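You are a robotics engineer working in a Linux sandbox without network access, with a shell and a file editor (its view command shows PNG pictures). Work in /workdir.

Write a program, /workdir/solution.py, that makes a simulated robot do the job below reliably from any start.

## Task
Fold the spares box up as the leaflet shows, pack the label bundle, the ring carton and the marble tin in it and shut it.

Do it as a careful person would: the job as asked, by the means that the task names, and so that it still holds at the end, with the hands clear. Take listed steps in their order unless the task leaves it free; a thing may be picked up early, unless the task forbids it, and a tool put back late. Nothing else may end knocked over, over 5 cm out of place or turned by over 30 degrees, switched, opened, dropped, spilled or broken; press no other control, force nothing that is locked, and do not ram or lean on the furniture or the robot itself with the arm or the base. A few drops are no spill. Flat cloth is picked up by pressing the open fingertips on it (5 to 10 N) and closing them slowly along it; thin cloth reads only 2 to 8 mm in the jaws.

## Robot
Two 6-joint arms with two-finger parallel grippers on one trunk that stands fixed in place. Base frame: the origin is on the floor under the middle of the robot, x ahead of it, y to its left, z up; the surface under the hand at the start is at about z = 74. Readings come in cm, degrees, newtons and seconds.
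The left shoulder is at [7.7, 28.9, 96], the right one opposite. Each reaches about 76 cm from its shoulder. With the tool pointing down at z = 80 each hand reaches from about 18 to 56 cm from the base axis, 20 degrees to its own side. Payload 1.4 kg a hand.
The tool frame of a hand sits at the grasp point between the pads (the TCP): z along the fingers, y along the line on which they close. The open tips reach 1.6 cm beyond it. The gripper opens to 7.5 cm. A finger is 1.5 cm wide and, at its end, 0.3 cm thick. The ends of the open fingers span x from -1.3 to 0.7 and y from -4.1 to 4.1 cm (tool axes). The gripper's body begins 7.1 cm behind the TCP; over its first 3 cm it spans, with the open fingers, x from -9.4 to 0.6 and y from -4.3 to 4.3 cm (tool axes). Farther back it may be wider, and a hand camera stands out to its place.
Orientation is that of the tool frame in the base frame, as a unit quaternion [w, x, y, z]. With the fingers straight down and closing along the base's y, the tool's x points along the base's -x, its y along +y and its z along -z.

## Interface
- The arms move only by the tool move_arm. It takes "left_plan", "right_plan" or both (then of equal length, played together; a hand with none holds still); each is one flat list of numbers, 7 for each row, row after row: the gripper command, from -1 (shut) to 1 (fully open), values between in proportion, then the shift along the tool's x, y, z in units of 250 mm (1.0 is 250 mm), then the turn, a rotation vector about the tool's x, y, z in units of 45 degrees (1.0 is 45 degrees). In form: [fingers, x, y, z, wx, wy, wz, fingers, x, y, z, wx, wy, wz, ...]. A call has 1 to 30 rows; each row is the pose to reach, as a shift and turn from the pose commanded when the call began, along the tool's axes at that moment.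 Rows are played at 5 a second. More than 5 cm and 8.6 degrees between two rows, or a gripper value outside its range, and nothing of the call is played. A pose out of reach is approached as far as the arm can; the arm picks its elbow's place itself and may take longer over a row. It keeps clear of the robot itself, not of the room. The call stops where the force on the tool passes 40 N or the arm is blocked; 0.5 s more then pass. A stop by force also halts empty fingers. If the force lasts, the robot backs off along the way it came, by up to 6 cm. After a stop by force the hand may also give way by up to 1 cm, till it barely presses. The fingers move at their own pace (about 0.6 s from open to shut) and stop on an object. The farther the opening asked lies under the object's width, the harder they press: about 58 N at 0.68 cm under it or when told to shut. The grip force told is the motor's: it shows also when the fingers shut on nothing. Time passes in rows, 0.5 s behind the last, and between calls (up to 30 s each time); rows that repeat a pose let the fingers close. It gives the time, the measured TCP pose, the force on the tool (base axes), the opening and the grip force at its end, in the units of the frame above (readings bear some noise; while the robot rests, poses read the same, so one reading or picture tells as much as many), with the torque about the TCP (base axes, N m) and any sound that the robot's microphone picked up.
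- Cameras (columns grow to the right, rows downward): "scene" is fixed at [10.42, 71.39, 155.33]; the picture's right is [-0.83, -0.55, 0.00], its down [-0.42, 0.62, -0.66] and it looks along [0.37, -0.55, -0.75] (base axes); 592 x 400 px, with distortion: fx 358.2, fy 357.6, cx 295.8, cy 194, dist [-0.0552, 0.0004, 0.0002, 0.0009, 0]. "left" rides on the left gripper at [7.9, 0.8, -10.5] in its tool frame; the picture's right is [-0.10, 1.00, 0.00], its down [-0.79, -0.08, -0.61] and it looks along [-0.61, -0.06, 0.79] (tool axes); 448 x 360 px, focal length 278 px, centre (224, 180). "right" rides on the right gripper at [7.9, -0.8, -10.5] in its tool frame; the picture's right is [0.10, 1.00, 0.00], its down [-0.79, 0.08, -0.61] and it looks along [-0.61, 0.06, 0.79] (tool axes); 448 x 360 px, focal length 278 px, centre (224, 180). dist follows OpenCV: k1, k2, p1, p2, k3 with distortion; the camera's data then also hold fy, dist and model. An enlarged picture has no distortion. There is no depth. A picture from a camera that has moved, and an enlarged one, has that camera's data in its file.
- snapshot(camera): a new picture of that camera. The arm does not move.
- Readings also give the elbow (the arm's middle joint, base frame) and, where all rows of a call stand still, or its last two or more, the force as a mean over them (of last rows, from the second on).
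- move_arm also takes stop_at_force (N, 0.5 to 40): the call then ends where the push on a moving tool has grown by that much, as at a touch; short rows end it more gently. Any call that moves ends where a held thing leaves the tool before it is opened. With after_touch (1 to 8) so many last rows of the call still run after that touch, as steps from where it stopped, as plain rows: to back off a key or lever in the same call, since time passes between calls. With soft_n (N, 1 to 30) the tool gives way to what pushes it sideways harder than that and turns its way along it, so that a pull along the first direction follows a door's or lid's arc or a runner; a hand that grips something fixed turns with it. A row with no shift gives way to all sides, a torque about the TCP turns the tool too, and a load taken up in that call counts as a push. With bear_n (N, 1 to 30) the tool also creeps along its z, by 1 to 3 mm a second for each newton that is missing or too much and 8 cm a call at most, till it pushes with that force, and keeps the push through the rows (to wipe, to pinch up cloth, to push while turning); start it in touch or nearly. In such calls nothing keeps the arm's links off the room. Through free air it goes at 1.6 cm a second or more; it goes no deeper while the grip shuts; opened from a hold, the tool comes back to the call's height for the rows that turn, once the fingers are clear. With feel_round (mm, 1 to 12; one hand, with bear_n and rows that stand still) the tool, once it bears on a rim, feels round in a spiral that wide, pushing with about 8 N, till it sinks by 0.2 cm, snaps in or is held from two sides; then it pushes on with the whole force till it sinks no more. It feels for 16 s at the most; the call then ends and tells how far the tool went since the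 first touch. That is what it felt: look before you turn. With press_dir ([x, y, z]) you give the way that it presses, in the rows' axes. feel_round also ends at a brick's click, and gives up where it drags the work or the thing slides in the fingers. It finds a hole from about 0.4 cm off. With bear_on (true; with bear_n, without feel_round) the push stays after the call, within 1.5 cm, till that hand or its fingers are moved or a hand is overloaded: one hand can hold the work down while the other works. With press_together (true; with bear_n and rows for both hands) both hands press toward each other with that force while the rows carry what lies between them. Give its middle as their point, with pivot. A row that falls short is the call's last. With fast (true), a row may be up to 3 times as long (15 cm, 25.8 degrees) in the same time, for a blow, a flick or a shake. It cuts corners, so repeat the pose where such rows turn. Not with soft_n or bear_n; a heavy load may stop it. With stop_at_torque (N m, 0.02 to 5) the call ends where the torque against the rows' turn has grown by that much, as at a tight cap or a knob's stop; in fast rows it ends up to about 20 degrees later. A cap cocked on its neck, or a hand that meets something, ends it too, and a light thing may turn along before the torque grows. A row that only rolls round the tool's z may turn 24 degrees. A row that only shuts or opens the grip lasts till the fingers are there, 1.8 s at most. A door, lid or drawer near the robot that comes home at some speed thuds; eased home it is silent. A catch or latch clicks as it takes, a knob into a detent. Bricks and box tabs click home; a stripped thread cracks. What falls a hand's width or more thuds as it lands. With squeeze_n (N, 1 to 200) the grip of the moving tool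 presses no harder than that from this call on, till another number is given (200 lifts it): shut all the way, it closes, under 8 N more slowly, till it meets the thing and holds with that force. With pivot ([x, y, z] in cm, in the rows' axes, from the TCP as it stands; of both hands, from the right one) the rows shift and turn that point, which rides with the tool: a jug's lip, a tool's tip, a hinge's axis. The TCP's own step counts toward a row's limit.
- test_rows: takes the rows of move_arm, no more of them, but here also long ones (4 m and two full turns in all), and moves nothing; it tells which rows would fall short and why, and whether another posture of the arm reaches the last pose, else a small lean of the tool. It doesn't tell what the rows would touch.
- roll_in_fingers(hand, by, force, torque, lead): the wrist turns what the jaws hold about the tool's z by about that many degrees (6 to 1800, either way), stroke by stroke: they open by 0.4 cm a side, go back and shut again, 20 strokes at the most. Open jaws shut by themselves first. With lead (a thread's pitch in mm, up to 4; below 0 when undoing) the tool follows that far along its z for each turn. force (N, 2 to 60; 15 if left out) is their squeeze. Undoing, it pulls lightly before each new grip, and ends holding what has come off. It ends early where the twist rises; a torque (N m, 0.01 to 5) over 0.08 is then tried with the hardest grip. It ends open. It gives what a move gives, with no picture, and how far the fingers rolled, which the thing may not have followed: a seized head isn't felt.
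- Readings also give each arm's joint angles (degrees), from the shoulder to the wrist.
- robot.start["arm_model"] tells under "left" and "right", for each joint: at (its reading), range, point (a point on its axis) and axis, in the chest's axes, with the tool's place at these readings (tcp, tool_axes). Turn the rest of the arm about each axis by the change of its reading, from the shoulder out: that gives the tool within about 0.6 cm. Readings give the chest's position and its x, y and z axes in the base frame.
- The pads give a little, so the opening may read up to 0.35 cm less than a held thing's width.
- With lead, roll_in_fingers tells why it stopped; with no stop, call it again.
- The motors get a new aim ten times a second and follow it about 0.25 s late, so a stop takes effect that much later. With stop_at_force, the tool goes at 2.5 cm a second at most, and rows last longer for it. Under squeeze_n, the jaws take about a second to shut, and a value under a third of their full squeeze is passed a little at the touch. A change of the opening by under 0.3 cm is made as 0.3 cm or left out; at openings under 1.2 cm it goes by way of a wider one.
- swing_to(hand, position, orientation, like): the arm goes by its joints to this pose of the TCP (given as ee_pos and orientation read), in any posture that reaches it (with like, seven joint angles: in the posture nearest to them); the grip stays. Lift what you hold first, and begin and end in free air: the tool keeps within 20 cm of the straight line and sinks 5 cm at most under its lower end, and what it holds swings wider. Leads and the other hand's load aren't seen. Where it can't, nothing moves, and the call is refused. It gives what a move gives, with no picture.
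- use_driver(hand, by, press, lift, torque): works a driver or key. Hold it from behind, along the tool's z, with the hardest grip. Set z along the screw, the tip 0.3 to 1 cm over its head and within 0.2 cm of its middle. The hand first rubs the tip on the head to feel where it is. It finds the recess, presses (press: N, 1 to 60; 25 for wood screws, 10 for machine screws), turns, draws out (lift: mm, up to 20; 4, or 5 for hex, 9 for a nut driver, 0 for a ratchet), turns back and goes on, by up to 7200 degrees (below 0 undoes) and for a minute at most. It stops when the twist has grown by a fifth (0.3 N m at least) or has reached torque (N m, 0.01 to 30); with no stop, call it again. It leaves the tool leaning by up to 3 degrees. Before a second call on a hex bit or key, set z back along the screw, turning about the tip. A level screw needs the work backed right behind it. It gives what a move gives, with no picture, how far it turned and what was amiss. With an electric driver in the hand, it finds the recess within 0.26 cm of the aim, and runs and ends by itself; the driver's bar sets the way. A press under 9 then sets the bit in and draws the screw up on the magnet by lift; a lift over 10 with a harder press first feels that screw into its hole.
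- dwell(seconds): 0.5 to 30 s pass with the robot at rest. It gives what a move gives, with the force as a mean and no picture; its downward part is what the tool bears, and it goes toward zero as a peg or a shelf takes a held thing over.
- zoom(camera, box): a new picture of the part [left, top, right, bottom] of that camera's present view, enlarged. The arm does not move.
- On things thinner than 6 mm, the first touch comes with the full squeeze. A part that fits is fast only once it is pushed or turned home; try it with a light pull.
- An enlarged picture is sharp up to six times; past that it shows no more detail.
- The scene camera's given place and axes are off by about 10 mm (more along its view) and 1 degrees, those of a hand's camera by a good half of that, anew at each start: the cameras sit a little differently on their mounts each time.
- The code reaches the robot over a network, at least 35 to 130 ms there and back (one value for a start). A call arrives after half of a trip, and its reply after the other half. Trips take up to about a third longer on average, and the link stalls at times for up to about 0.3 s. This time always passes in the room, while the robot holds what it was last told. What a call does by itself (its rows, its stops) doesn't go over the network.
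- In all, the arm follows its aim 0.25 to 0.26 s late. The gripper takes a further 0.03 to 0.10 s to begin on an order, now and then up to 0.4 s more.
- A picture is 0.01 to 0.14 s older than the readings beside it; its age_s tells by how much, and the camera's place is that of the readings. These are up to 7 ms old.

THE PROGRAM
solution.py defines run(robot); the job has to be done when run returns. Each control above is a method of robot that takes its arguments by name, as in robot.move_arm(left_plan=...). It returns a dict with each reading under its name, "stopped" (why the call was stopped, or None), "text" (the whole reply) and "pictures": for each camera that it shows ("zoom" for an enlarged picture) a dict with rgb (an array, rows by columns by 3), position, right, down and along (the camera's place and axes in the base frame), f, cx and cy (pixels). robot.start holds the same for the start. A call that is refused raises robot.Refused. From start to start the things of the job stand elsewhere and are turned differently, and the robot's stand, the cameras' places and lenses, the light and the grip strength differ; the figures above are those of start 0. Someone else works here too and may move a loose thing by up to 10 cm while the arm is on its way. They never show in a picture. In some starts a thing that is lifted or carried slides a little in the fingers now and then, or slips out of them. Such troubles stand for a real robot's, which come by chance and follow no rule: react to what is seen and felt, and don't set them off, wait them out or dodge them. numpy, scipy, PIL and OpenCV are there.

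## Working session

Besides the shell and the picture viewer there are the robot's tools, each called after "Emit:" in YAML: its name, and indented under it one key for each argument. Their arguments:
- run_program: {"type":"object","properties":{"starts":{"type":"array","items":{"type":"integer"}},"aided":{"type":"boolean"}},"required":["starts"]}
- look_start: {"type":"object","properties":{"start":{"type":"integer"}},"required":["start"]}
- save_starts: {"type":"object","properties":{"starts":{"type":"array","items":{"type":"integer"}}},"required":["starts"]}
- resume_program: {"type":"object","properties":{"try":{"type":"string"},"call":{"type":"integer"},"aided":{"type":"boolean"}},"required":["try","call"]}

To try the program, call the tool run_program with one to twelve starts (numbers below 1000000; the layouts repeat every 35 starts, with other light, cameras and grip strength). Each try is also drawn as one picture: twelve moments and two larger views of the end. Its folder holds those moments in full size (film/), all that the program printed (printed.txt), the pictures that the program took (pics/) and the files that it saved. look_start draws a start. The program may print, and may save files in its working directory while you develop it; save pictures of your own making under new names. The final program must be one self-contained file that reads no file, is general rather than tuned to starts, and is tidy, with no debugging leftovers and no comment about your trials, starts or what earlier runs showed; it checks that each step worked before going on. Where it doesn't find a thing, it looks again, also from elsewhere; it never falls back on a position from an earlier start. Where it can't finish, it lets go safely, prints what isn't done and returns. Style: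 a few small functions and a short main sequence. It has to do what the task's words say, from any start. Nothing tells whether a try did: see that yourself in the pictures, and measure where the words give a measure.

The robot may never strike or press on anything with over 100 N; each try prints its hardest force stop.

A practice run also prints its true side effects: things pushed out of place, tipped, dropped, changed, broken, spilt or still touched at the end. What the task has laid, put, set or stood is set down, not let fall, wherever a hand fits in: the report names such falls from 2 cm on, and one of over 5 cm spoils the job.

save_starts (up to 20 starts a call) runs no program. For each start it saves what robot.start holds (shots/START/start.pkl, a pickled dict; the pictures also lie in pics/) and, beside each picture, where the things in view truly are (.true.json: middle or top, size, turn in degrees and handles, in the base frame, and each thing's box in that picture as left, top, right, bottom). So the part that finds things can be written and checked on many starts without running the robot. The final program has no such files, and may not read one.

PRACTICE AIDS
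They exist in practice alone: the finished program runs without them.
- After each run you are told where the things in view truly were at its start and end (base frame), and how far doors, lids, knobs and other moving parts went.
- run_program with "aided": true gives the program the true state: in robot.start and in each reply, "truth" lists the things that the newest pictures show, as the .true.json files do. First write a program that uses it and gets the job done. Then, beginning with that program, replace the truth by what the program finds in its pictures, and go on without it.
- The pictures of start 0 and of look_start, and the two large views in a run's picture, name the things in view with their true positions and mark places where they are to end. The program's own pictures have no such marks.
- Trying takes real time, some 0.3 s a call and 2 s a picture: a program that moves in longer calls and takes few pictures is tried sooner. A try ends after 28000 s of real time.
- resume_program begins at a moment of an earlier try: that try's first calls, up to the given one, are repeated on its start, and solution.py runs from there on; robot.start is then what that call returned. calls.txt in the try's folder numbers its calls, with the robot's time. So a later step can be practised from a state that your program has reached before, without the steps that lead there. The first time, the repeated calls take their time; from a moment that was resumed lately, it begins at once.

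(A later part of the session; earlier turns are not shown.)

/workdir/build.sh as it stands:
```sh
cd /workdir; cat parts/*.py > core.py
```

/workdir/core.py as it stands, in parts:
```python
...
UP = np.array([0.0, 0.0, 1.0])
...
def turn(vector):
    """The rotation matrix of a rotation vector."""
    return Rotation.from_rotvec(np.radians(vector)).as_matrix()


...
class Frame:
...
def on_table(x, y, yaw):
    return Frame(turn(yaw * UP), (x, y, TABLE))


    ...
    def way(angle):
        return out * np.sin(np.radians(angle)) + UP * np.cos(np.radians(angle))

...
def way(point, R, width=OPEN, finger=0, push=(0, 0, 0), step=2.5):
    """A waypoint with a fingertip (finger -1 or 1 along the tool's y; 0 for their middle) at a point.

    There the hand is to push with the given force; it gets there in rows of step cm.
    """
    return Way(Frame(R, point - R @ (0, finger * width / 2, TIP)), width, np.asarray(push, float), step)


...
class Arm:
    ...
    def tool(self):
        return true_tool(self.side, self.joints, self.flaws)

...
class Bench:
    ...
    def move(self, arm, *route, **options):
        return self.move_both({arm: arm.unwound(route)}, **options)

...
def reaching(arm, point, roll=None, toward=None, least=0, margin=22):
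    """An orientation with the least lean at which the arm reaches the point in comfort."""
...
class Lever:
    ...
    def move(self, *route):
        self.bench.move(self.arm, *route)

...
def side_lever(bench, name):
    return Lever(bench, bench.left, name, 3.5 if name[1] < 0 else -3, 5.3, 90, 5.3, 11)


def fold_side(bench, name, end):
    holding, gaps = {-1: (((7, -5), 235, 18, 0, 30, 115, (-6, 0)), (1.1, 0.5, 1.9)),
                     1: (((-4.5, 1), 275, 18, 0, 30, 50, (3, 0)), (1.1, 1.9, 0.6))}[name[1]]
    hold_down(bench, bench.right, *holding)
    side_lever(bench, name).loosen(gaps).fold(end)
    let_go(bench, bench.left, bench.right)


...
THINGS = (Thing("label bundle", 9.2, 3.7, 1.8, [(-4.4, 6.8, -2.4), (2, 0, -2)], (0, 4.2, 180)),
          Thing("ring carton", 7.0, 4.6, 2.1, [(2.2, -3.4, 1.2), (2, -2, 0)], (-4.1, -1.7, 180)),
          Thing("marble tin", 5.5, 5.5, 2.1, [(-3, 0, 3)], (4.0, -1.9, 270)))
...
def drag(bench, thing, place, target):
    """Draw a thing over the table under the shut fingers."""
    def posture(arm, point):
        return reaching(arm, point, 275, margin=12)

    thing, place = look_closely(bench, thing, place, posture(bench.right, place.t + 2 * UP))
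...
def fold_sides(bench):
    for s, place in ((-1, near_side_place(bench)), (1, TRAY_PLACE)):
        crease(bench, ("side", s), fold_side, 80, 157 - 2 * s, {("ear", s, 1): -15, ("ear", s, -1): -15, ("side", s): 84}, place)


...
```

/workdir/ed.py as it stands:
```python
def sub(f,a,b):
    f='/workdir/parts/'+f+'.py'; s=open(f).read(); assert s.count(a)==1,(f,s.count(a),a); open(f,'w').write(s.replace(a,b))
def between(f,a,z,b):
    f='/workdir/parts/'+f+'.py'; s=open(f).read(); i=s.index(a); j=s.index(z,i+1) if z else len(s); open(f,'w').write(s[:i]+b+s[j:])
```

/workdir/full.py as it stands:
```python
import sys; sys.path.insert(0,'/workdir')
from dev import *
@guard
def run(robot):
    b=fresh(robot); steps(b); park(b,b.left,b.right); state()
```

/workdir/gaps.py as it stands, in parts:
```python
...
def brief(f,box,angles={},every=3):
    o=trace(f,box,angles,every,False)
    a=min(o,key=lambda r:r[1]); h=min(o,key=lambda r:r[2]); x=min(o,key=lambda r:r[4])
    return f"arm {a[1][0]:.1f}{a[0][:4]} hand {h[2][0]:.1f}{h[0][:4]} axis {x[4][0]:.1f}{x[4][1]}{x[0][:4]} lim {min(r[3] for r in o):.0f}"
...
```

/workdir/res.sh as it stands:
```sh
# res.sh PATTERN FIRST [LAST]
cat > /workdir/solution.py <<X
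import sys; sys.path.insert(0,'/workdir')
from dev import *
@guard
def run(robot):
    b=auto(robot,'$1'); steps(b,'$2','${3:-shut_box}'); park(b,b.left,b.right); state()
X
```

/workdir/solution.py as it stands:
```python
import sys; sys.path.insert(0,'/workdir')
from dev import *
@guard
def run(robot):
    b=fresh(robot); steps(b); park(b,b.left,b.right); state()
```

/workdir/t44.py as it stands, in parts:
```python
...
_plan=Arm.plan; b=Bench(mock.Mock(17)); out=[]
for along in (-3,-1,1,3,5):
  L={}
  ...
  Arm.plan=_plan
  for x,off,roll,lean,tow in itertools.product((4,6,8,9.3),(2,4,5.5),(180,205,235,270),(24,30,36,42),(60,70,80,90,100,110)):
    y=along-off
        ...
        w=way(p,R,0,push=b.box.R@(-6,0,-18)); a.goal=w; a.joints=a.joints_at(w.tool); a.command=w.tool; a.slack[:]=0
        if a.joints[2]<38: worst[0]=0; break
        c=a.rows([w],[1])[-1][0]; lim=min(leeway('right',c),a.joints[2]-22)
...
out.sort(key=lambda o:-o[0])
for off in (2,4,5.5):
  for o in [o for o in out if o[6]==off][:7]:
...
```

```bash
cd /workdir && sed -i 's/if a.joints\[2\]<38:/if a.joints[2]<38 or w.tool(HAND_CORNERS)[:,2][[1,2,3,4,5,7,8,9,10,11]].min()<TABLE+1.3:/; s/for along in (-3,-1,1,3,5)/for along in (-2,1,3)/; s/(4,6,8,9.3),(2,4,5.5),(180,205,235,270),(24,30,36,42),(60,70,80,90,100,110)/(4,6,8),(4,5),(190,210,230,250,270),(30,35,40),(70,80,90,100,110)/; s/for off in (2,4,5.5)/for off in (4,5)/' t44.py && python3 t44.py
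```

```text
16.5 25 11 along -2 off 4 8 190 35 80 arm 2.9 hand 4.1
16.1 19 11 along -2 off 4 8 230 40 90 arm 2.7 hand 6.4
15.6 37 12 along -2 off 4 6 190 35 80 arm 1.7 hand 3.4
15.6 27 12 along 1 off 4 6 190 35 80 arm 1.5 hand 3.4
15.6 17 12 along 3 off 4 6 190 35 80 arm 1.5 hand 4.8
15.5 24 12 along -2 off 4 8 210 35 80 arm 2.2 hand 5.7
15.4 26 12 along -2 off 4 8 250 40 90 arm 2.0 hand 4.3
17.2 29 11 along -2 off 5 8 190 35 80 arm 3.6 hand 4.7
17.2 17 12 along 1 off 5 8 190 35 80 arm 3.2 hand 4.8
16.8 23 11 along -2 off 5 8 230 40 90 arm 3.3 hand 6.9
16.5 20 8 along -2 off 5 4 190 35 100 arm 2.6 hand 4.2
16.3 40 11 along -2 off 5 6 190 35 80 arm 2.3 hand 4.1
16.3 18 10 along -2 off 5 8 190 30 80 arm 3.0 hand 3.7
16.3 31 12 along 1 off 5 6 190 35 80 arm 2.1 hand 4.2
```

```bash
cd /workdir && python3 - <<'X'
from ed import *
sub('5_fold',"3.5 if name[1] < 0 else -3, 5.3, 90, 5.3, 11)","-2.3 if name[1] < 0 else -3, 5.3, 90, 5.3, 11)")
sub('5_fold',"((7, -5), 235, 18, 0, 30, 115, (-6, 0))","((8, -6.3), 190, 18, 0, 35, 80, (-6, 0))")
X
sh build.sh; sh res.sh '126_start10/ck_set_up.pkl' fold_sides fold_sides
```

```text
(no output)
```

Emit:
resume_program:
  try: "126_start10"
  call: 120
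  aided: true

```text
start 10: the program ran to its end; ended at 345 s after 66 calls; force stops 0; side effects: none; picture: runs/127_start10/film.png
truly, at the start (base frame, cm): spares box middle [34.5, 15.0, 74.1], turned -10.0 degrees; label bundle middle [48.7, -7.5, 74.9], turned 27.0 degrees; spares box inside top [34.5, 15.2, 74.3], turned -10.0 degrees; ring carton middle [53.7, 4.1, 75.0], turned -112.0 degrees; marble tin middle [22.3, -12.8, 75.0], turned 153.0 degrees; spares box back wall middle [36.3, 25.4, 74.1], turned to -0.0 degrees (shut 90.0, open 0.0); spares box left side middle [21.9, 17.2, 74.1], turned to 0.0 degrees (shut 90.0, open 0.0); spares box left back ear middle [23.7, 27.5, 74.1], turned to 0.0 degrees (shut 90.0, open 0.0); spares box right side middle [47.1, 12.8, 74.1], turned to 0.0 degrees (shut 90.0, open 0.0); spares box front wall middle [32.7, 4.6, 74.1], turned to -0.0 degrees (shut 90.0, open 0.0); spares box right back ear middle [48.9, 23.2, 74.1], turned to 0.0 degrees (shut 90.0, open 0.0); spares box inner wall middle [31.7, -1.2, 74.1], turned to -0.0 degrees (shut 90.0, open 0.0); spares box lid middle [38.0, 35.3, 74.1], turned to 0.0 degrees (shut 90.0, open 0.0); spindle gear middle [33.9, -18.5, 77.5], turned -90.0 degrees; spares box wall top middle [32.2, 1.6, 74.1], turned to -0.0 degrees (shut 90.0, open 0.0); spares box left front ear middle [20.1, 6.8, 74.1], turned to -0.0 degrees (shut 90.0, open 0.0)
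truly, at the end (base frame, cm): spares box middle [36.9, 14.9, 74.2], turned -1.0 degrees; label bundle middle [48.2, -11.1, 74.9], turned 26.0 degrees; spares box inside top [36.9, 15.1, 74.3], turned -1.0 degrees; ring carton middle [58.9, -15.3, 75.0], turned -104.0 degrees; marble tin middle [24.9, -12.6, 75.0], turned 153.0 degrees; spares box left lid wing middle [25.5, 36.0, 74.2], turned to 0.0 degrees (shut 90.0, open 0.0); big gear middle [24.4, -26.5, 77.0], turned -90.0 degrees; idler gear middle [35.4, -27.5, 75.4], turned -90.0 degrees; spares box lid middle [37.2, 35.5, 74.2], turned to -0.0 degrees (shut 90.0, open 0.0); spares box lid flap middle [37.4, 45.1, 74.2], turned to 0.0 degrees (shut 90.0, open 0.0); spares box left back ear middle [25.2, 25.1, 76.7], turned to -32.8 degrees (shut 90.0, open 0.0); spindle gear middle [33.9, -18.5, 77.5], turned -90.0 degrees; spares box back wall middle [37.0, 25.5, 74.2], turned to 0.0 degrees (shut 90.0, open 0.0); gear guard middle [25.4, -51.0, 75.2], turned -90.0 degrees; crank middle [49.4, -28.4, 77.8], turned -90.0 degrees; spindle gear middle [42.4, -18.5, 77.5], turned -90.0 degrees
truly, parts that move: spares box back wall turns from 90 (shut) to 0 (open) degrees: -0 at the start, -0 to -0 on the way, 0 at the end; spares box left side turns from 90 (shut) to 0 (open) degrees: 0 at the start, 0 to 156.8 on the way, 88.2 at the end; spares box left back ear turns from 90 (shut) to 0 (open) degrees: 0 at the start, -64.8 to 0 on the way, -32.8 at the end; spares box right side turns from 90 (shut) to 0 (open) degrees: 0 at the start, 0 to 147.1 on the way, 83.3 at the end; spares box front wall turns from 90 (shut) to 0 (open) degrees: -0 at the start, -0 to -0 on the way, -0 at the end; spares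 box right back ear turns from 90 (shut) to 0 (open) degrees: 0 at the start, -27.9 to 0 on the way, -11.2 at the end; spares box inner wall turns from 90 (shut) to 0 (open) degrees: -0 at the start, -0 to 0.1 on the way, 0.1 at the end; spares box lid turns from 90 (shut) to 0 (open) degrees: 0 at the start, 0 to 0 on the way, -0 at the end
```

```bash
cd /workdir; cut -c1-130 runs/127_start10/log.txt
```

```text
loaded 126_start10/ck_set_up.pkl 1.87
121 come_in r 6.6,-6.9,-0.5 e-1.4,-0.6,-0.8 F4,-3,20 w0.0 
122 come_in l -12.4,-1.6,3.6 e-0.4,0.7,-0.3 F1,0,1 w5.0 
123 meet_edge l -13.2,-1.8,0.4 e-0.4,0.5,-0.2 F1,-0,7 w7.5 
124 meet_edge l -11.8,-2.3,0.5 e0.9,-0.0,0.1 F-6,3,3 w7.5 
125 meet_edge l -11.7,-2.4,0.4 e0.1,-0.1,0.3 F-11,1,8 w7.5 
126 pry l -11.3,-1.8,1.7 e0.2,0.5,-0.2 F-9,1,-4 w7.5 [37.0,14.8 0] ls=14
127 pry l -5.9,-4.1,4.8 e4.9,-1.8,1.9 F1,-1,-1 w7.5 [37.2,15.0 -1] ls=5
128 pry l -6.6,-2.4,5.0 e0.1,-0.1,-0.1 F-2,2,2 w7.5 [37.1,15.0 -1] 
129 withdraw l -13.0,-2.1,3.1 e-0.1,0.2,-0.1 F1,-1,-2 w7.5 
130 meet_edge l -12.5,-2.1,0.3 e-0.3,0.2,-0.2 F-0,-1,8 w7.5 
131 meet_edge l -12.2,-2.2,0.3 e-0.3,0.1,-0.0 F-8,-0,7 w7.5 
132 meet_edge l -11.9,-2.2,0.4 e0.3,0.1,0.3 F-6,-0,10 w7.5 
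133 pry l -11.0,-2.2,2.0 e0.7,0.1,0.1 F-8,2,-4 w7.5 [37.2,15.0 -2] ls=21
134 pry l -10.3,-1.5,2.8 e0.2,0.8,-0.1 F-10,0,-2 w7.5 [37.5,15.3 -3] ls=32
135 pry l -8.9,-1.7,4.2 e0.6,0.6,0.3 F-7,2,-0 w7.5 ls=55
136 withdraw l -11.7,-2.1,2.8 e0.3,0.2,0.1 F2,-2,-1 w7.5 ls=26
137 fold l -7.7,-2.3,4.5 e0.4,-0.0,-0.0 F-3,-0,-2 w3.1 [37.7,15.5 -5] ls=97
138 fold l -5.6,-2.4,4.2 e0.3,-0.1,-0.0 F-4,-1,2 w3.1 [37.7,15.6 -5] ls=125
139 fold l -4.6,-2.5,3.4 e-0.1,-0.2,0.5 F-4,0,12 w2.8 ls=142 lfe=-14 lbe=-14
140 fold l -4.4,-2.5,2.9 e-0.2,-0.2,0.6 F-5,-0,16 w2.5 ls=150 lfe=-37 lbe=-37
141 fold l -4.2,-2.5,2.4 e0.1,-0.2,0.2 F-4,-1,12 w2.5 ls=157 lfe=-61 lbe=-64
wait 
143 fold l -8.0,-2.3,4.6 e0.1,0.0,0.1 F0,1,-2 w2.9 ls=98 lfe=-31 lbe=-33
144 let_go l -7.3,14.3,9.4 e-0.1,0.0,0.0 F2,-1,0 w2.9 r 6.2,-16.2,9.7 e-0.0,0.1,0.0 F4,2,0 w0.0 ls=88
147 survey m630 38.8,15.6,-4.5 s-=88(+2) e-+=-33(+2) e--=-31(+1)
148 slide l -0.4,23.9,-0.1 e-0.4,-0.1,-0.1 F1,-0,7 w0.0 r -0.3,-12.3,-0.0 e-0.3,-0.3,-0.0 F1,2,8 w0.0 
149 slide l -3.7,22.7,-0.0 e-0.2,-0.1,0.1 F6,1,6 w0.0 r -0.3,-13.6,0.0 e-0.2,-0.5,0.1 F3,7,6 w0.0 [36.8,14.8 -1] 
150 slide l -3.5,22.7,8.2 e0.2,-0.0,0.2 F-0,-1,-0 w0.0 r -0.2,-13.5,8.0 e0.1,0.1,-0.0 F0,0,-1 w0.0 
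151 let_go l -0.1,23.8,9.5 e-0.1,-0.1,0.1 F1,0,-1 w0.0 r -0.3,-17.3,9.5 e-0.1,-0.3,0.1 F3,3,1 w0.0 
154 survey m654 37.7,14.7,-1.3
155 come_in r -5.1,0.1,0.2 e-0.6,-0.9,-0.1 F-6,-3,26 w0.0 
157 come_in l 11.5,3.0,3.4 e-0.5,0.0,-0.4 F-0,1,1 w5.0 
158 meet_edge l 12.3,3.1,0.2 e-0.5,0.1,-0.3 F-1,1,6 w7.5 
159 meet_edge l 11.4,2.8,0.3 e-0.4,-0.2,0.1 F7,1,2 w7.5 
160 meet_edge l 11.2,2.9,0.2 e-0.2,-0.1,0.3 F8,0,2 w7.5 
161 pry l 11.1,2.9,1.2 e0.1,-0.1,-0.5 F13,-0,-2 w7.5 rs=11
162 pry l 10.8,2.9,2.1 e0.3,-0.1,-0.6 F12,-1,-3 w7.5 rs=21
163 pry l 3.7,3.4,3.8 e-6.2,0.4,0.1 F-1,-0,0 w7.5 rs=12
164 pry l 4.2,3.2,5.1 e-0.2,0.2,0.0 F4,-0,-1 w7.5 
165 withdraw l 12.9,3.1,2.9 e-0.0,0.1,-0.3 F-6,0,0 w7.5 
166 meet_edge l 13.2,3.1,0.2 e-0.2,0.1,-0.3 F-1,-0,6 w7.5 
167 meet_edge l 12.0,2.9,0.3 e-0.7,-0.1,0.1 F6,-0,2 w7.5 
168 meet_edge l 11.0,3.0,0.3 e-1.0,0.0,0.4 F10,-0,4 w7.5 
169 pry l 10.4,3.0,1.8 e-0.3,-0.0,0.0 F10,0,0 w7.5 [36.8,14.9 -1] rs=30
170 pry l 9.7,3.0,2.8 e-0.3,-0.0,0.0 F11,-1,1 w7.5 rs=43
171 pry l 6.6,3.1,3.1 e-2.4,0.1,-0.7 F10,-0,1 w7.5 rs=79
172 pry l 8.0,3.2,4.8 e0.5,0.2,-0.2 F4,0,-2 w7.5 rs=71
173 withdraw l 12.6,3.0,2.8 e-0.1,-0.0,-0.3 F-6,0,0 w7.5 rs=37
174 withdraw l 11.6,3.1,1.5 e-0.2,0.1,-0.4 F5,-0,-1 w7.5 
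175 fold l 7.1,3.0,4.2 e-0.8,0.0,-0.4 F6,-1,-3 w3.1 [36.9,14.9 -1] rs=109
176 fold l 5.9,3.0,3.8 e0.1,0.0,-0.5 F-0,1,1 w3.1 rs=125
177 fold l 5.3,3.0,3.3 e1.0,0.0,0.3 F-1,1,7 w2.8 rs=137 rbe=-4 rfe=-4
178 fold l 5.2,3.1,2.9 e1.1,0.1,0.4 F-0,1,9 w2.5 rs=142 rbe=-14 rfe=-14
179 fold l 5.0,3.1,2.7 e0.8,0.1,0.2 F6,2,11 w2.5 rs=146 rbe=-25 rfe=-25
wait rs=147 rbe=-28 rfe=-28
181 fold l 8.2,3.1,4.5 e0.1,0.1,-0.0 F4,-1,-1 w3.0 rs=96 rbe=-11 rfe=-11
182 let_go l 5.7,14.5,9.1 e-0.0,0.4,-0.3 F4,1,-1 w3.0 r -4.5,-17.1,9.4 e0.1,-0.4,-0.2 F1,2,1 w0.0 rs=83
185 survey m567 37.9,14.8,-1.3 s+=83(+1)
CK fold_sides 185
 {'ls': 88, 'lbe': -33, 'rs': 83, 'rbe': -11, 'lfe': -31, 'rfe': -11}
```

```bash
cd /workdir && sed -n 1,22p runs/126_start7/log.txt | cut -c1-260; grep -n "body" runs/126_start7/calls.txt | head -3 | cut -c1-400; grep -h "body" runs/1[12]*/log.txt | cut -c1-200 | sort | uniq -c | head
```

```text
  find marbl 20.6,-23.8,-97.5 true 20.9,-23.7,75.0,-169.0,0.0
  target 23.6,-23.8
  find marbl 19.3,-23.8,45.0 true 20.9,-23.7,75.0,-169.0,0.0
STUCK a pose was out of reach ["hed as far as the arm can: row 1 (row 1: the arm would meet the robot's body; short by 0.3 cm and 0.0 degrees)"]
model gap (np.float64(42.88277940333144), 'fore', 'wrist') l 30.8,38.8,91.0 j20.3,12.7,107.3,63.0,-1.2,0.5 r 20.8,-22.5,84.7 j39.1,-12.8,147.4,43.0,0.4,-54.4
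NOTE broken off
  find ring  None true 38.7,-21.0,75.0,90.0,0.0
  find ring  None true 38.7,-21.0,75.0,90.0,0.0
  find ring  36.8,-21.2,92.6 true 38.7,-21.0,75.0,90.0,0.0
  find label None true 47.6,-20.7,74.9,87.0,0.0
  find label 46.3,-21.0,86.9 true 47.6,-20.7,74.9,87.0,0.0
off -0.2,-0.2,0.0 0.898969995566044
91 survey m793 37.4,14.3,-2.1
CK set_up 91
93 come_in l 6.2,1.7,0.1 e-0.8,-0.3,-0.1 F3,1,19 w0.0 
94 come_in r -12.1,-3.1,3.2 e-0.1,-0.7,-0.6 F-0,0,1 w5.0 
95 meet_edge r -12.2,-2.8,0.7 e0.7,-0.3,0.1 F-1,-1,10 w7.5 [37.6,14.4 -3] 
96 meet_edge r -11.3,-2.8,0.8 e0.3,-0.4,0.1 F-6,-3,4 w7.5 
97 meet_edge r -11.2,-2.9,0.7 e0.2,-0.5,0.3 F-9,-1,9 w7.5 
98 pry r -10.8,-2.9,1.9 e0.1,-0.4,-0.4 F-11,-3,-2 w7.5 ls=9
STUCK stopped in row 6 (right hand): the arm was blocked; the commanded pose is now the measured one []
100 recover l 6.6,1.2,11.7 e-0.2,-0.3,-0.3 F-1,0,-2 w0.0 r -7.9,-2.6,10.5 e-0.5,-0.9,-1.5 F0,1,-1 w7.5 [38.0,14.2 -2] ls=0
      2 STUCK a pose was out of reach ["hed as far as the arm can: row 1 (row 1: the arm would meet the robot's body; short by 0.3 cm and 0.0 degrees)"]
```

```bash
cd /workdir && python3 - <<'X'
from ed import *
sub('7_pack',"        return reaching(arm, point, 275, margin=12)\n","        return turn((0, np.interp(point[0], (22, 29), (20, 0)), 0)) @ reaching(arm, point, 275, margin=12)\n")
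sub('8_job',"80, 157 - 2 * s,","80, 154 + 2 * s,")
X
sh build.sh; cp full.py solution.py; python3 -c "import core" && python3 -m pyflakes core.py 2>/dev/null; rm -rf tmp/parts_128; cp -r parts tmp/parts_128; cat > t45.py <<'X'
from gaps import *
t=THINGS[2]
def f(b):
    core.look_closely=lambda b,t,p,R:(b.move(b.right, way(p.t + 3 * UP - 8 * R[:, 2], R, step=3)),(t,p))[1]
    drag(b,t,on_table(20.5,-23.7,0),on_table(24.5,-23.7,0)); print(b.right.tool.t, b.right.joints)
print(brief(f,(37.5,14.6,1)))
X
python3 t45.py
```

```text
[ 25.61779334 -23.34095762  85.67476844] [ 26.4372958    4.69350769 129.29811921  54.88702172   4.65321416
 -68.94635934]
arm 15.0<lam hand 15.0<lam axis 34.0ww<lam lim 24
```

Emit:
run_program:
  starts: [0,2,4,6,7,8,9,13,14,16,17,18]
  aided: true

```text
start 0: the program ran to its end; ended at 1179 s after 481 calls; force stops 0; side effects: none; picture: runs/128_start0/film.png
truly, at the start (base frame, cm): spares box middle [41.7, 13.0, 74.1], turned 29.0 degrees; label bundle middle [62.3, -26.2, 74.9], turned 152.0 degrees; spares box inside top [41.7, 13.2, 74.3], turned 29.0 degrees; ring carton middle [43.5, -22.5, 75.0], turned 95.0 degrees; marble tin middle [30.0, -28.0, 75.0], turned -134.0 degrees; spares box left side middle [30.6, 6.8, 74.1], turned to 0.0 degrees (shut 90.0, open 0.0); spindle gear middle [43.9, -33.5, 77.5], turned -90.0 degrees; spares box left back ear middle [25.4, 15.9, 74.1], turned to 0.0 degrees (shut 90.0, open 0.0); spares box back wall middle [36.6, 22.3, 74.1], turned to -0.0 degrees (shut 90.0, open 0.0); big gear middle [34.4, -41.5, 77.0], turned -90.0 degrees; spares box left front ear middle [35.7, -2.4, 74.1], turned to -0.0 degrees (shut 90.0, open 0.0); spares box front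 wall middle [46.9, 3.8, 74.1], turned to -0.0 degrees (shut 90.0, open 0.0); spindle gear middle [52.4, -33.5, 77.5], turned -90.0 degrees; spares box left lid wing middle [21.3, 25.6, 74.1], turned to 0.0 degrees (shut 90.0, open 0.0); spares box wall top middle [48.4, 1.2, 74.1], turned to -0.0 degrees (shut 90.0, open 0.0); idler gear middle [45.4, -42.5, 75.4], turned -90.0 degrees
truly, at the end (base frame, cm): big gear middle [34.4, -41.5, 77.0], turned -90.0 degrees; spindle gear middle [43.9, -33.5, 77.5], turned -90.0 degrees; idler gear middle [45.4, -42.5, 75.4], turned -90.0 degrees; spindle gear middle [52.4, -33.5, 77.5], turned -90.0 degrees; filling nozzle middle [38.4, 58.0, 76.5], turned -90.0 degrees; filling nozzle middle [45.9, 58.0, 76.5], turned -90.0 degrees; spares box back wall middle [38.9, 12.3, 76.8], turned to 89.1 degrees (shut 90.0, open 0.0); crank middle [59.4, -43.4, 77.8], turned -90.0 degrees; check valve middle [39.4, 66.5, 75.6], turned -90.0 degrees; filling nozzle middle [53.4, 58.0, 76.5], turned -90.0 degrees; crank rest middle [59.4, -43.5, 75.4], turned -90.0 degrees; check valve middle [45.4, 66.5, 75.6], turned -90.0 degrees; valve rack middle [45.4, 66.5, 74.8], turned -90.0 degrees; spares box left lid wing middle [27.3, 4.5, 80.3], turned to -13.0 degrees (shut 90.0, open 0.0); spares box lid middle [39.0, 5.0, 79.8], turned to 88.2 degrees (shut 90.0, open 0.0); gear guard middle [35.4, -66.0, 75.2], turned -90.0 degrees
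truly, parts that move: spares box left side turns from 90 (shut) to 0 (open) degrees: 0 at the start, 0 to 145.9 on the way, 89.1 at the end; spares box left back ear turns from 90 (shut) to 0 (open) degrees: 0 at the start, -26.2 to 168.2 on the way, 94.3 at the end; spares box back wall turns from 90 (shut) to 0 (open) degrees: -0 at the start, -2.3 to 90.6 on the way, 89.1 at the end; spares box left front ear turns from 90 (shut) to 0 (open) degrees: -0 at the start, -26.2 to 161.3 on the way, 89.6 at the end; spares box front wall turns from 90 (shut) to 0 (open) degrees: -0 at the start, -0 to 92.5 on the way, 89.5 at the end; spares box left lid wing turns from 90 (shut) to 0 (open) degrees: 0 at the start, -13 to 21.9 on the way, -13 at the end; spares box wall top turns from 90 (shut) to 0 (open) degrees: -0 at the start, -0.1 to 105.3 on the way, 88.7 at the end; spares box lid turns from 90 (shut) to 0 (open) degrees: -0 at the start, -0.6 to 90.7 on the way, 88.2 at the end

start 2: the program ran to its end; ended at 573 s after 254 calls; force stops 0; side effects: none; picture: runs/128_start2/film.png
truly, at the start (base frame, cm): spares box middle [47.1, 8.2, 74.1], turned 19.0 degrees; label bundle middle [72.2, -13.6, 74.9], turned -3.0 degrees; spares box inside top [47.0, 8.3, 74.3], turned 19.0 degrees; ring carton middle [49.9, -20.5, 75.0], turned 115.0 degrees; marble tin middle [38.3, -17.4, 75.0], turned -80.0 degrees; spares box left back ear middle [31.6, 13.9, 74.1], turned to 0.0 degrees (shut 90.0, open 0.0); spares box left side middle [35.0, 4.0, 74.1], turned to 0.0 degrees (shut 90.0, open 0.0); spares box left lid wing middle [29.2, 24.2, 74.1], turned to 0.0 degrees (shut 90.0, open 0.0); spares box back wall middle [43.6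, 18.2, 74.1], turned to -0.0 degrees (shut 90.0, open 0.0); spares box lid middle [40.4, 27.7, 74.1], turned to -0.0 degrees (shut 90.0, open 0.0); spares box left front ear middle [38.4, -5.9, 74.1], turned to -0.0 degrees (shut 90.0, open 0.0); spindle gear middle [48.9, -28.5, 77.5], turned -90.0 degrees; big gear middle [39.4, -36.5, 77.0], turned -90.0 degrees; spares box lid flap middle [37.3, 36.7, 74.1], turned to 0.0 degrees (shut 90.0, open 0.0); spares box front wall middle [50.5, -1.9, 74.1], turned to -0.0 degrees (shut 90.0, open 0.0); spares box right back ear middle [55.8, 22.2, 74.1], turned to 0.0 degrees (shut 90.0, open 0.0)
truly, at the end (base frame, cm): spares box middle [37.2, 14.5, 74.2], turned -1.0 degrees; label bundle middle [62.0, -13.9, 74.9], turned -3.0 degrees; spares box inside top [37.2, 14.6, 74.3], turned -1.0 degrees; ring carton middle [49.9, -20.5, 75.0], turned 115.0 degrees; marble tin middle [38.3, -17.4, 75.0], turned -80.0 degrees; spares box left front ear middle [29.3, 6.7, 77.3], turned to 81.6 degrees (shut 90.0, open 0.0); spares box wall top middle [36.9, 0.9, 74.2], turned to 0.1 degrees (shut 90.0, open 0.0); spares box right front ear middle [45.0, 6.0, 77.4], turned to 75.5 degrees (shut 90.0, open 0.0); spares box lid middle [37.7, 35.1, 74.1], turned to 0.0 degrees (shut 90.0, open 0.0); spares box inner wall middle [36.8, -2.0, 74.2], turned to -0.0 degrees (shut 90.0, open 0.0); spares box front wall middle [36.9, 3.9, 74.2], turned to 0.0 degrees (shut 90.0, open 0.0); spares box back wall middle [37.4, 25.1, 74.2], turned to -0.0 degrees (shut 90.0, open 0.0); spares box left back ear middle [29.7, 22.3, 77.3], turned to 88.5 degrees (shut 90.0, open 0.0); spares box right back ear middle [45.3, 21.7, 77.4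], turned to 92.2 degrees (shut 90.0, open 0.0); spares box left lid wing middle [26.0, 35.7, 74.2], turned to 0.0 degrees (shut 90.0, open 0.0); spares box lid flap middle [37.9, 44.7, 74.2], turned to 0.0 degrees (shut 90.0, open 0.0)
truly, parts that move: spares box left back ear turns from 90 (shut) to 0 (open) degrees: 0 at the start, -14.3 to 160.4 on the way, 88.5 at the end; spares box left side turns from 90 (shut) to 0 (open) degrees: 0 at the start, -4.9 to 141.5 on the way, 80.2 at the end; spares box left lid wing turns from 90 (shut) to 0 (open) degrees: 0 at the start, 0 to 0 on the way, 0 at the end; spares box back wall turns from 90 (shut) to 0 (open) degrees: -0 at the start, -0 to 1.3 on the way, -0 at the end; spares box lid turns from 90 (shut) to 0 (open) degrees: -0 at the start, -0 to -0 on the way, 0 at the end; spares box left front ear turns from 90 (shut) to 0 (open) degrees: -0 at the start, -14.3 to 148.6 on the way, 81.6 at the end; spares box lid flap turns from 90 (shut) to 0 (open) degrees: 0 at the start, 0 to 0 on the way, 0 at the end; spares box front wall turns from 90 (shut) to 0 (open) degrees: -0 at the start, -0.1 to 0.4 on the way, 0 at the end

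start 4: the program ran to its end; ended at 942 s after 390 calls; force stops 0; side effects: none; picture: runs/128_start4/film.png
truly, at the start (base frame, cm): spares box middle [45.4, 15.8, 74.1], turned 9.0 degrees; label bundle middle [56.2, -7.8, 74.9], turned -160.0 degrees; spares box inside top [45.3, 15.9, 74.3], turned 9.0 degrees; ring carton middle [46.5, -17.4, 75.0], turned -21.0 degrees; marble tin middle [37.4, -20.9, 75.0], turned -89.0 degrees; spares box back wall middle [43.7, 26.2, 74.1], turned to -0.0 degrees (shut 90.0, open 0.0); spares box left back ear middle [31.1, 24.2, 74.1], turned to 0.0 degrees (shut 90.0, open 0.0); spares box left side middle [32.7, 13.8, 74.1], turned to 0.0 degrees (shut 90.0, open 0.0); spares box left lid wing middle [30.5, 34.7, 74.1], turned to 0.0 degrees (shut 90.0, open 0.0); spares box lid middle [42.2, 36.1, 74.1], turned to 0.0 degrees (shut 90.0, open 0.0); spares box left front ear middle [34.3, 3.4, 74.1], turned to -0.0 degrees (shut 90.0, open 0.0); spares box front wall middle [47.0, 5.3, 74.1], turned to -0.0 degrees (shut 90.0, open 0.0); spares box right back ear middle [56.4, 28.1, 74.1], turned to 0.0 degrees (shut 90.0, open 0.0); spares box right side middle [58.0, 17.7, 74.1], turned to 0.0 degrees (shut 90.0, open 0.0); spares box wall top middle [47.4, 2.3, 74.1], turned to -0.0 degrees (shut 90.0, open 0.0); big gear middle [39.4, -36.5, 77.0], turned -90.0 degrees
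truly, at the end (base frame, cm): spares box middle [37.3, 4.1, 74.2], turned -2.0 degrees; label bundle middle [56.2, -7.8, 74.9], turned -160.0 degrees; spares box inside top [37.3, 4.3, 74.3], turned -2.0 degrees; ring carton middle [46.5, -17.4, 75.0], turned -21.0 degrees; marble tin middle [37.4, -20.9, 75.0], turned -89.0 degrees; spares box wall top middle [37.0, -3.5, 79.5], turned to 90.2 degrees (shut 90.0, open 0.0); spares box front wall middle [37.0, -3.8, 76.8], turned to 89.5 degrees (shut 90.0, open 0.0); spares box inner wall middle [37.0, -3.1, 76.8], turned to 89.0 degrees (shut 90.0, open 0.0); spares box left front ear middle [29.7, -3.2, 76.8], turned to 89.6 degrees (shut 90.0, open 0.0); spares box lid flap middle [38.4, 34.3, 74.2], turned to 0.1 degrees (shut 90.0, open 0.0); spares box lid middle [38.1, 24.7, 74.1], turned to 0.0 degrees (shut 90.0, open 0.0); spares box left side middle [27.1, 4.5, 76.8], turned to 89.2 degrees (shut 90.0, open 0.0); spares box right side middle [47.5, 3.7, 76.8], turned to 89.2 degrees (shut 90.0, open 0.0); spares box left lid wing middle [26.4, 25.5, 74.1], turned to -0.9 degrees (shut 90.0, open 0.0); spares box right lid wing middle [49.8, 24.6, 74.2], turned to 0.1 degrees (shut 90.0, open 0.0); spindle gear middle [48.9, -28.5, 77.5], turned -90.0 degrees
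truly, parts that move: spares box back wall turns from 90 (shut) to 0 (open) degrees: -0 at the start, -0.1 to -0 on the way, -0 at the end; spares box left back ear turns from 90 (shut) to 0 (open) degrees: 0 at the start, -23.2 to 166.6 on the way, 92.1 at the end; spares box left side turns from 90 (shut) to 0 (open) degrees: 0 at the start, -3.8 to 144.8 on the way, 89.2 at the end; spares box left lid wing turns from 90 (shut) to 0 (open) degrees: 0 at the start, -5 to 11.5 on the way, -0.9 at the end; spares box lid turns from 90 (shut) to 0 (open) degrees: 0 at the start, 0 to 0 on the way, 0 at the end; spares box left front ear turns from 90 (shut) to 0 (open) degrees: -0 at the start, -23.3 to 146.4 on the way, 89.6 at the end; spares box front wall turns from 90 (shut) to 0 (open) degrees: -0 at the start, -0.1 to 90.6 on the way, 89.5 at the end; spares box right back ear turns from 90 (shut) to 0 (open) degrees: 0 at the start, -29.7 to 165.2 on the way, 91.1 at the end

start 6: the program ran to its end; ended at 1113 s after 465 calls; force stops 0; side effects: none; picture: runs/128_start6/film.png
truly, at the start (base frame, cm): spares box middle [40.2, 6.3, 74.1], turned 14.0 degrees; label bundle middle [55.2, -16.8, 74.9], turned -139.0 degrees; spares box inside top [40.2, 6.4, 74.3], turned 14.0 degrees; ring carton middle [44.0, -24.4, 75.0], turned -12.0 degrees; marble tin middle [31.1, -27.8, 75.0], turned -100.0 degrees; spares box left side middle [27.8, 3.2, 74.1], turned to 0.0 degrees (shut 90.0, open 0.0); spares box left back ear middle [25.3, 13.4, 74.1], turned to 0.0 degrees (shut 90.0, open 0.0); spares box left front ear middle [30.3, -7.0, 74.1], turned to -0.0 degrees (shut 90.0, open 0.0); spares box inner wall middle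 [44.1, -9.8, 74.1], turned to -0.0 degrees (shut 90.0, open 0.0); spares box wall top middle [43.4, -6.9, 74.1], turned to -0.0 degrees (shut 90.0, open 0.0); spares box back wall middle [37.7, 16.5, 74.1], turned to -0.0 degrees (shut 90.0, open 0.0); spares box front wall middle [42.7, -4.0, 74.1], turned to -0.0 degrees (shut 90.0, open 0.0); spindle gear middle [43.9, -38.5, 77.5], turned -90.0 degrees; spares box left lid wing middle [23.8, 23.8, 74.1], turned to 0.0 degrees (shut 90.0, open 0.0); spares box lid middle [35.3, 26.3, 74.1], turned to -0.0 degrees (shut 90.0, open 0.0); spindle gear middle [52.4, -38.5, 77.5], turned -90.0 degrees
truly, at the end (base frame, cm): spindle gear middle [43.9, -38.5, 77.5], turned -90.0 degrees; big gear middle [34.4, -46.5, 77.0], turned -90.0 degrees; filling nozzle middle [38.4, 53.0, 76.5], turned -90.0 degrees; filling nozzle middle [45.9, 53.0, 76.5], turned -90.0 degrees; idler gear middle [45.4, -47.5, 75.4], turned -90.0 degrees; spindle gear middle [52.4, -38.5, 77.5], turned -90.0 degrees; filling nozzle middle [53.4, 53.0, 76.5], turned -90.0 degrees; spares box back wall middle [38.0, 12.1, 76.8], turned to 87.8 degrees (shut 90.0, open 0.0); spares box wall top middle [37.0, -3.5, 79.5], turned to 90.3 degrees (shut 90.0, open 0.0); spares box inner wall middle [37.0, -3.1, 76.8], turned to 89.0 degrees (shut 90.0, open 0.0); crank middle [59.4, -48.4, 77.8], turned -90.0 degrees; crank rest middle [59.4, -48.5, 75.4], turned -90.0 degrees; spares box lid middle [37.5, 4.8, 79.1], turned to 94.8 degrees (shut 90.0, open 0.0); star knob middle [62.4, 53.0, 76.3], turned -90.0 degrees; spares box left side middle [27.4, 4.7, 76.8], turned to 89.7 degrees (shut 90.0, open 0.0); star knob middle [62.4, 60.5,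 76.3], turned -90.0 degrees
truly, parts that move: spares box left side turns from 90 (shut) to 0 (open) degrees: 0 at the start, 0 to 146.4 on the way, 89.7 at the end; spares box left back ear turns from 90 (shut) to 0 (open) degrees: 0 at the start, -27.8 to 167.3 on the way, 89.5 at the end; spares box left front ear turns from 90 (shut) to 0 (open) degrees: -0 at the start, -27.9 to 159.9 on the way, 89.6 at the end; spares box inner wall turns from 90 (shut) to 0 (open) degrees: -0 at the start, -1.9 to 110.2 on the way, 89 at the end; spares box wall top turns from 90 (shut) to 0 (open) degrees: -0 at the start, -0.1 to 105.7 on the way, 90.3 at the end; spares box back wall turns from 90 (shut) to 0 (open) degrees: -0 at the start, -1.4 to 90.5 on the way, 87.8 at the end; spares box front wall turns from 90 (shut) to 0 (open) degrees: -0 at the start, -0 to 90.5 on the way, 89.5 at the end; spares box left lid wing turns from 90 (shut) to 0 (open) degrees: 0 at the start, -0.1 to 166.1 on the way, 94.3 at the end

start 7: the program ran to its end; ended at 1386 s after 570 calls; force stops 0; side effects: none; picture: runs/128_start7/film.png
truly, at the start (base frame, cm): spares box middle [35.8, 14.3, 74.1], turned -27.0 degrees; label bundle middle [47.6, -20.7, 74.9], turned 87.0 degrees; spares box inside top [35.9, 14.4, 74.3], turned -27.0 degrees; ring carton middle [38.7, -21.0, 75.0], turned 90.0 degrees; marble tin middle [20.9, -23.7, 75.0], turned -169.0 degrees; spindle gear middle [33.9, -33.5, 77.5], turned -90.0 degrees; spindle gear middle [42.4, -33.5, 77.5], turned -90.0 degrees; idler gear middle [35.4, -42.5, 75.4], turned -90.0 degrees; spares box front wall middle [31.0, 4.9, 74.1], turned to -0.0 degrees (shut 90.0, open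 0.0); spares box wall top middle [29.6, 2.2, 74.1], turned to -0.0 degrees (shut 90.0, open 0.0); big gear middle [24.4, -41.5, 77.0], turned -90.0 degrees; crank middle [49.4, -43.4, 77.8], turned -90.0 degrees; spares box left front ear middle [19.6, 10.8, 74.1], turned to -0.0 degrees (shut 90.0, open 0.0); spares box inner wall middle [28.3, -0.4, 74.1], turned to -0.0 degrees (shut 90.0, open 0.0); crank rest middle [49.4, -43.5, 75.4], turned -90.0 degrees; spares box left side middle [24.4, 20.1, 74.1], turned to 0.0 degrees (shut 90.0, open 0.0)
truly, at the end (base frame, cm): spindle gear middle [33.9, -33.5, 77.5], turned -90.0 degrees; big gear middle [24.4, -41.5, 77.0], turned -90.0 degrees; spindle gear middle [42.4, -33.5, 77.5], turned -90.0 degrees; idler gear middle [35.4, -42.5, 75.4], turned -90.0 degrees; filling nozzle middle [28.4, 58.0, 76.5], turned -90.0 degrees; filling nozzle middle [35.9, 58.0, 76.5], turned -90.0 degrees; crank middle [49.4, -43.4, 77.8], turned -90.0 degrees; crank rest middle [49.4, -43.5, 75.4], turned -90.0 degrees; filling nozzle middle [43.4, 58.0, 76.5], turned -90.0 degrees; check valve middle [29.4, 66.5, 75.6], turned -90.0 degrees; star knob middle [52.4, 58.0, 76.3], turned -90.0 degrees; check valve middle [35.4, 66.5, 75.6], turned -90.0 degrees; spares box back wall middle [37.5, 11.5, 76.8], turned to 89.1 degrees (shut 90.0, open 0.0); valve rack middle [35.4, 66.5, 74.8], turned -90.0 degrees; spares box wall top middle [36.8, -4.0, 79.5], turned to 89.4 degrees (shut 90.0, open 0.0); check valve middle [41.4, 66.5, 75.6], turned -90.0 degrees
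truly, parts that move: spares box front wall turns from 90 (shut) to 0 (open) degrees: -0 at the start, -0.1 to 90.4 on the way, 89.5 at the end; spares box wall top turns from 90 (shut) to 0 (open) degrees: -0 at the start, -0.1 to 107 on the way, 89.4 at the end; spares box left front ear turns from 90 (shut) to 0 (open) degrees: -0 at the start, -32.9 to 146.3 on the way, 89.6 at the end; spares box inner wall turns from 90 (shut) to 0 (open) degrees: -0 at the start, -1.9 to 109.5 on the way, 89.9 at the end; spares box left side turns from 90 (shut) to 0 (open) degrees: 0 at the start, 0 to 148.2 on the way, 89.8 at the end; spares box back wall turns from 90 (shut) to 0 (open) degrees: -0 at the start, -0.1 to 90.5 on the way, 89.1 at the end; spares box left back ear turns from 90 (shut) to 0 (open) degrees: 0 at the start, -32.8 to 170.6 on the way, 93.5 at the end; spares box lid turns from 90 (shut) to 0 (open) degrees: 0 at the start, -0.4 to 93.4 on the way, 93.4 at the end
A step was broken off: the marble tin wasn't found
A step was broken off: stopped in row 11 (right hand): the held thing left the tool; the commanded pose is now the measured one
A step was broken off: the ring carton isn't in the fingers

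start 8: the program ran to its end; ended at 1056 s after 468 calls; force stops 0; side effects: none; picture: runs/128_start8/film.png
truly, at the start (base frame, cm): spares box middle [39.5, 22.3, 74.1], turned -17.0 degrees; label bundle middle [49.3, -7.9, 74.9], turned 107.0 degrees; spares box inside top [39.6, 22.5, 74.3], turned -17.0 degrees; ring carton middle [60.0, -9.2, 75.0], turned 91.0 degrees; marble tin middle [32.8, -7.3, 75.0], turned 46.0 degrees; gear guard middle [35.4, -56.0, 75.2], turned -90.0 degrees; spares box back wall middle [42.5, 32.4, 74.1], turned to -0.0 degrees (shut 90.0, open 0.0); spares box left side middle [27.2, 26.0, 74.1], turned to 0.0 degrees (shut 90.0, open 0.0); spares box front wall middle [36.5, 12.2, 74.1], turned to -0.0 degrees (shut 90.0, open 0.0); spares box left back ear middle [30.3, 36.0, 74.1], turned to 0.0 degrees (shut 90.0, open 0.0); big gear middle [34.4, -31.5, 77.0], turned -90.0 degrees; spares box wall top middle [35.6, 9.3, 74.1], turned to -0.0 degrees (shut 90.0, open 0.0); spares box right side middle [51.8, 18.6, 74.1], turned to 0.0 degrees (shut 90.0, open 0.0); spares box left front ear middle [24.2, 15.9, 74.1], turned to -0.0 degrees (shut 90.0, open 0.0); idler gear middle [45.4, -32.5, 75.4], turned -90.0 degrees; spares box right back ear middle [54.8, 28.7, 74.1], turned to 0.0 degrees (shut 90.0, open 0.0)
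truly, at the end (base frame, cm): spares box middle [38.2, 5.6, 74.1], turned -4.0 degrees; label bundle middle [39.2, 9.5, 75.2], turned -4.0 degrees; spares box inside top [38.2, 5.8, 74.3], turned -4.0 degrees; ring carton middle [58.1, -15.0, 76.3], turned 78.0 degrees; marble tin middle [35.9, -11.4, 75.0], turned 46.0 degrees; spares box wall top middle [37.6, -2.0, 79.5], turned to 89.0 degrees (shut 90.0, open 0.0); spares box lid flap middle [40.0, 30.8, 86.9], turned to 52.6 degrees (shut 90.0, open 0.0); spares box inner wall middle [37.7, -1.6, 76.9], turned to 90.2 degrees (shut 90.0, open 0.0); spares box front wall middle [37.6, -2.3, 76.8], turned to 89.5 degrees (shut 90.0, open 0.0); spares box left front ear middle [30.4, -1.5, 76.8], turned to 89.6 degrees (shut 90.0, open 0.0); spares box left side middle [28.0, 6.3, 76.8], turned to 89.2 degrees (shut 90.0, open 0.0); spares box left back ear middle [31.5, 13.6, 76.8], turned to 91.7 degrees (shut 90.0, open 0.0); spares box right side middle [48.4, 4.8, 76.8], turned to 89.2 degrees (shut 90.0, open 0.0); spares box back wall middle [38.9, 15.7, 75.5], turned to 31.6 degrees (shut 90.0, open 0.0); spares box right back ear middle [46.0, 12.6, 76.8], turned to 89.4 degrees (shut 90.0, open 0.0); spares box lid middle [39.6, 24.3, 80.8], turned to -0.1 degrees (shut 90.0, open 0.0)
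truly, parts that move: spares box back wall turns from 90 (shut) to 0 (open) degrees: -0 at the start, -1.5 to 86.5 on the way, 31.6 at the end; spares box left side turns from 90 (shut) to 0 (open) degrees: 0 at the start, 0 to 145 on the way, 89.2 at the end; spares box front wall turns from 90 (shut) to 0 (open) degrees: -0 at the start, -0.1 to 90.5 on the way, 89.5 at the end; spares box left back ear turns from 90 (shut) to 0 (open) degrees: 0 at the start, -23.9 to 166.1 on the way, 91.7 at the end; spares box wall top turns from 90 (shut) to 0 (open) degrees: -0 at the start, -0 to 103.2 on the way, 89 at the end; spares box right side turns from 90 (shut) to 0 (open) degrees: 0 at the start, 0 to 145 on the way, 89.2 at the end; spares box left front ear turns from 90 (shut) to 0 (open) degrees: -0 at the start, -23.9 to 146.5 on the way, 89.6 at the end; spares box right back ear turns from 90 (shut) to 0 (open) degrees: 0 at the start, -23.5 to 162.3 on the way, 89.4 at the end
A step was broken off: stopped in row 6 (right hand): the held thing left the tool; the commanded pose is now the measured one
A step was broken off: the ring carton is out of reach
A step was broken off: the ring carton is out of reach
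A step was broken off: the ring carton is out of reach
A step was broken off: the ring carton is out of reach
A step was broken off: the ring carton isn't in the fingers

start 9: the program ran to its end; ended at 1223 s after 496 calls; force stops 1, the hardest at 95 N; side effects: sp box on the floor; picture: runs/128_start9/film.png
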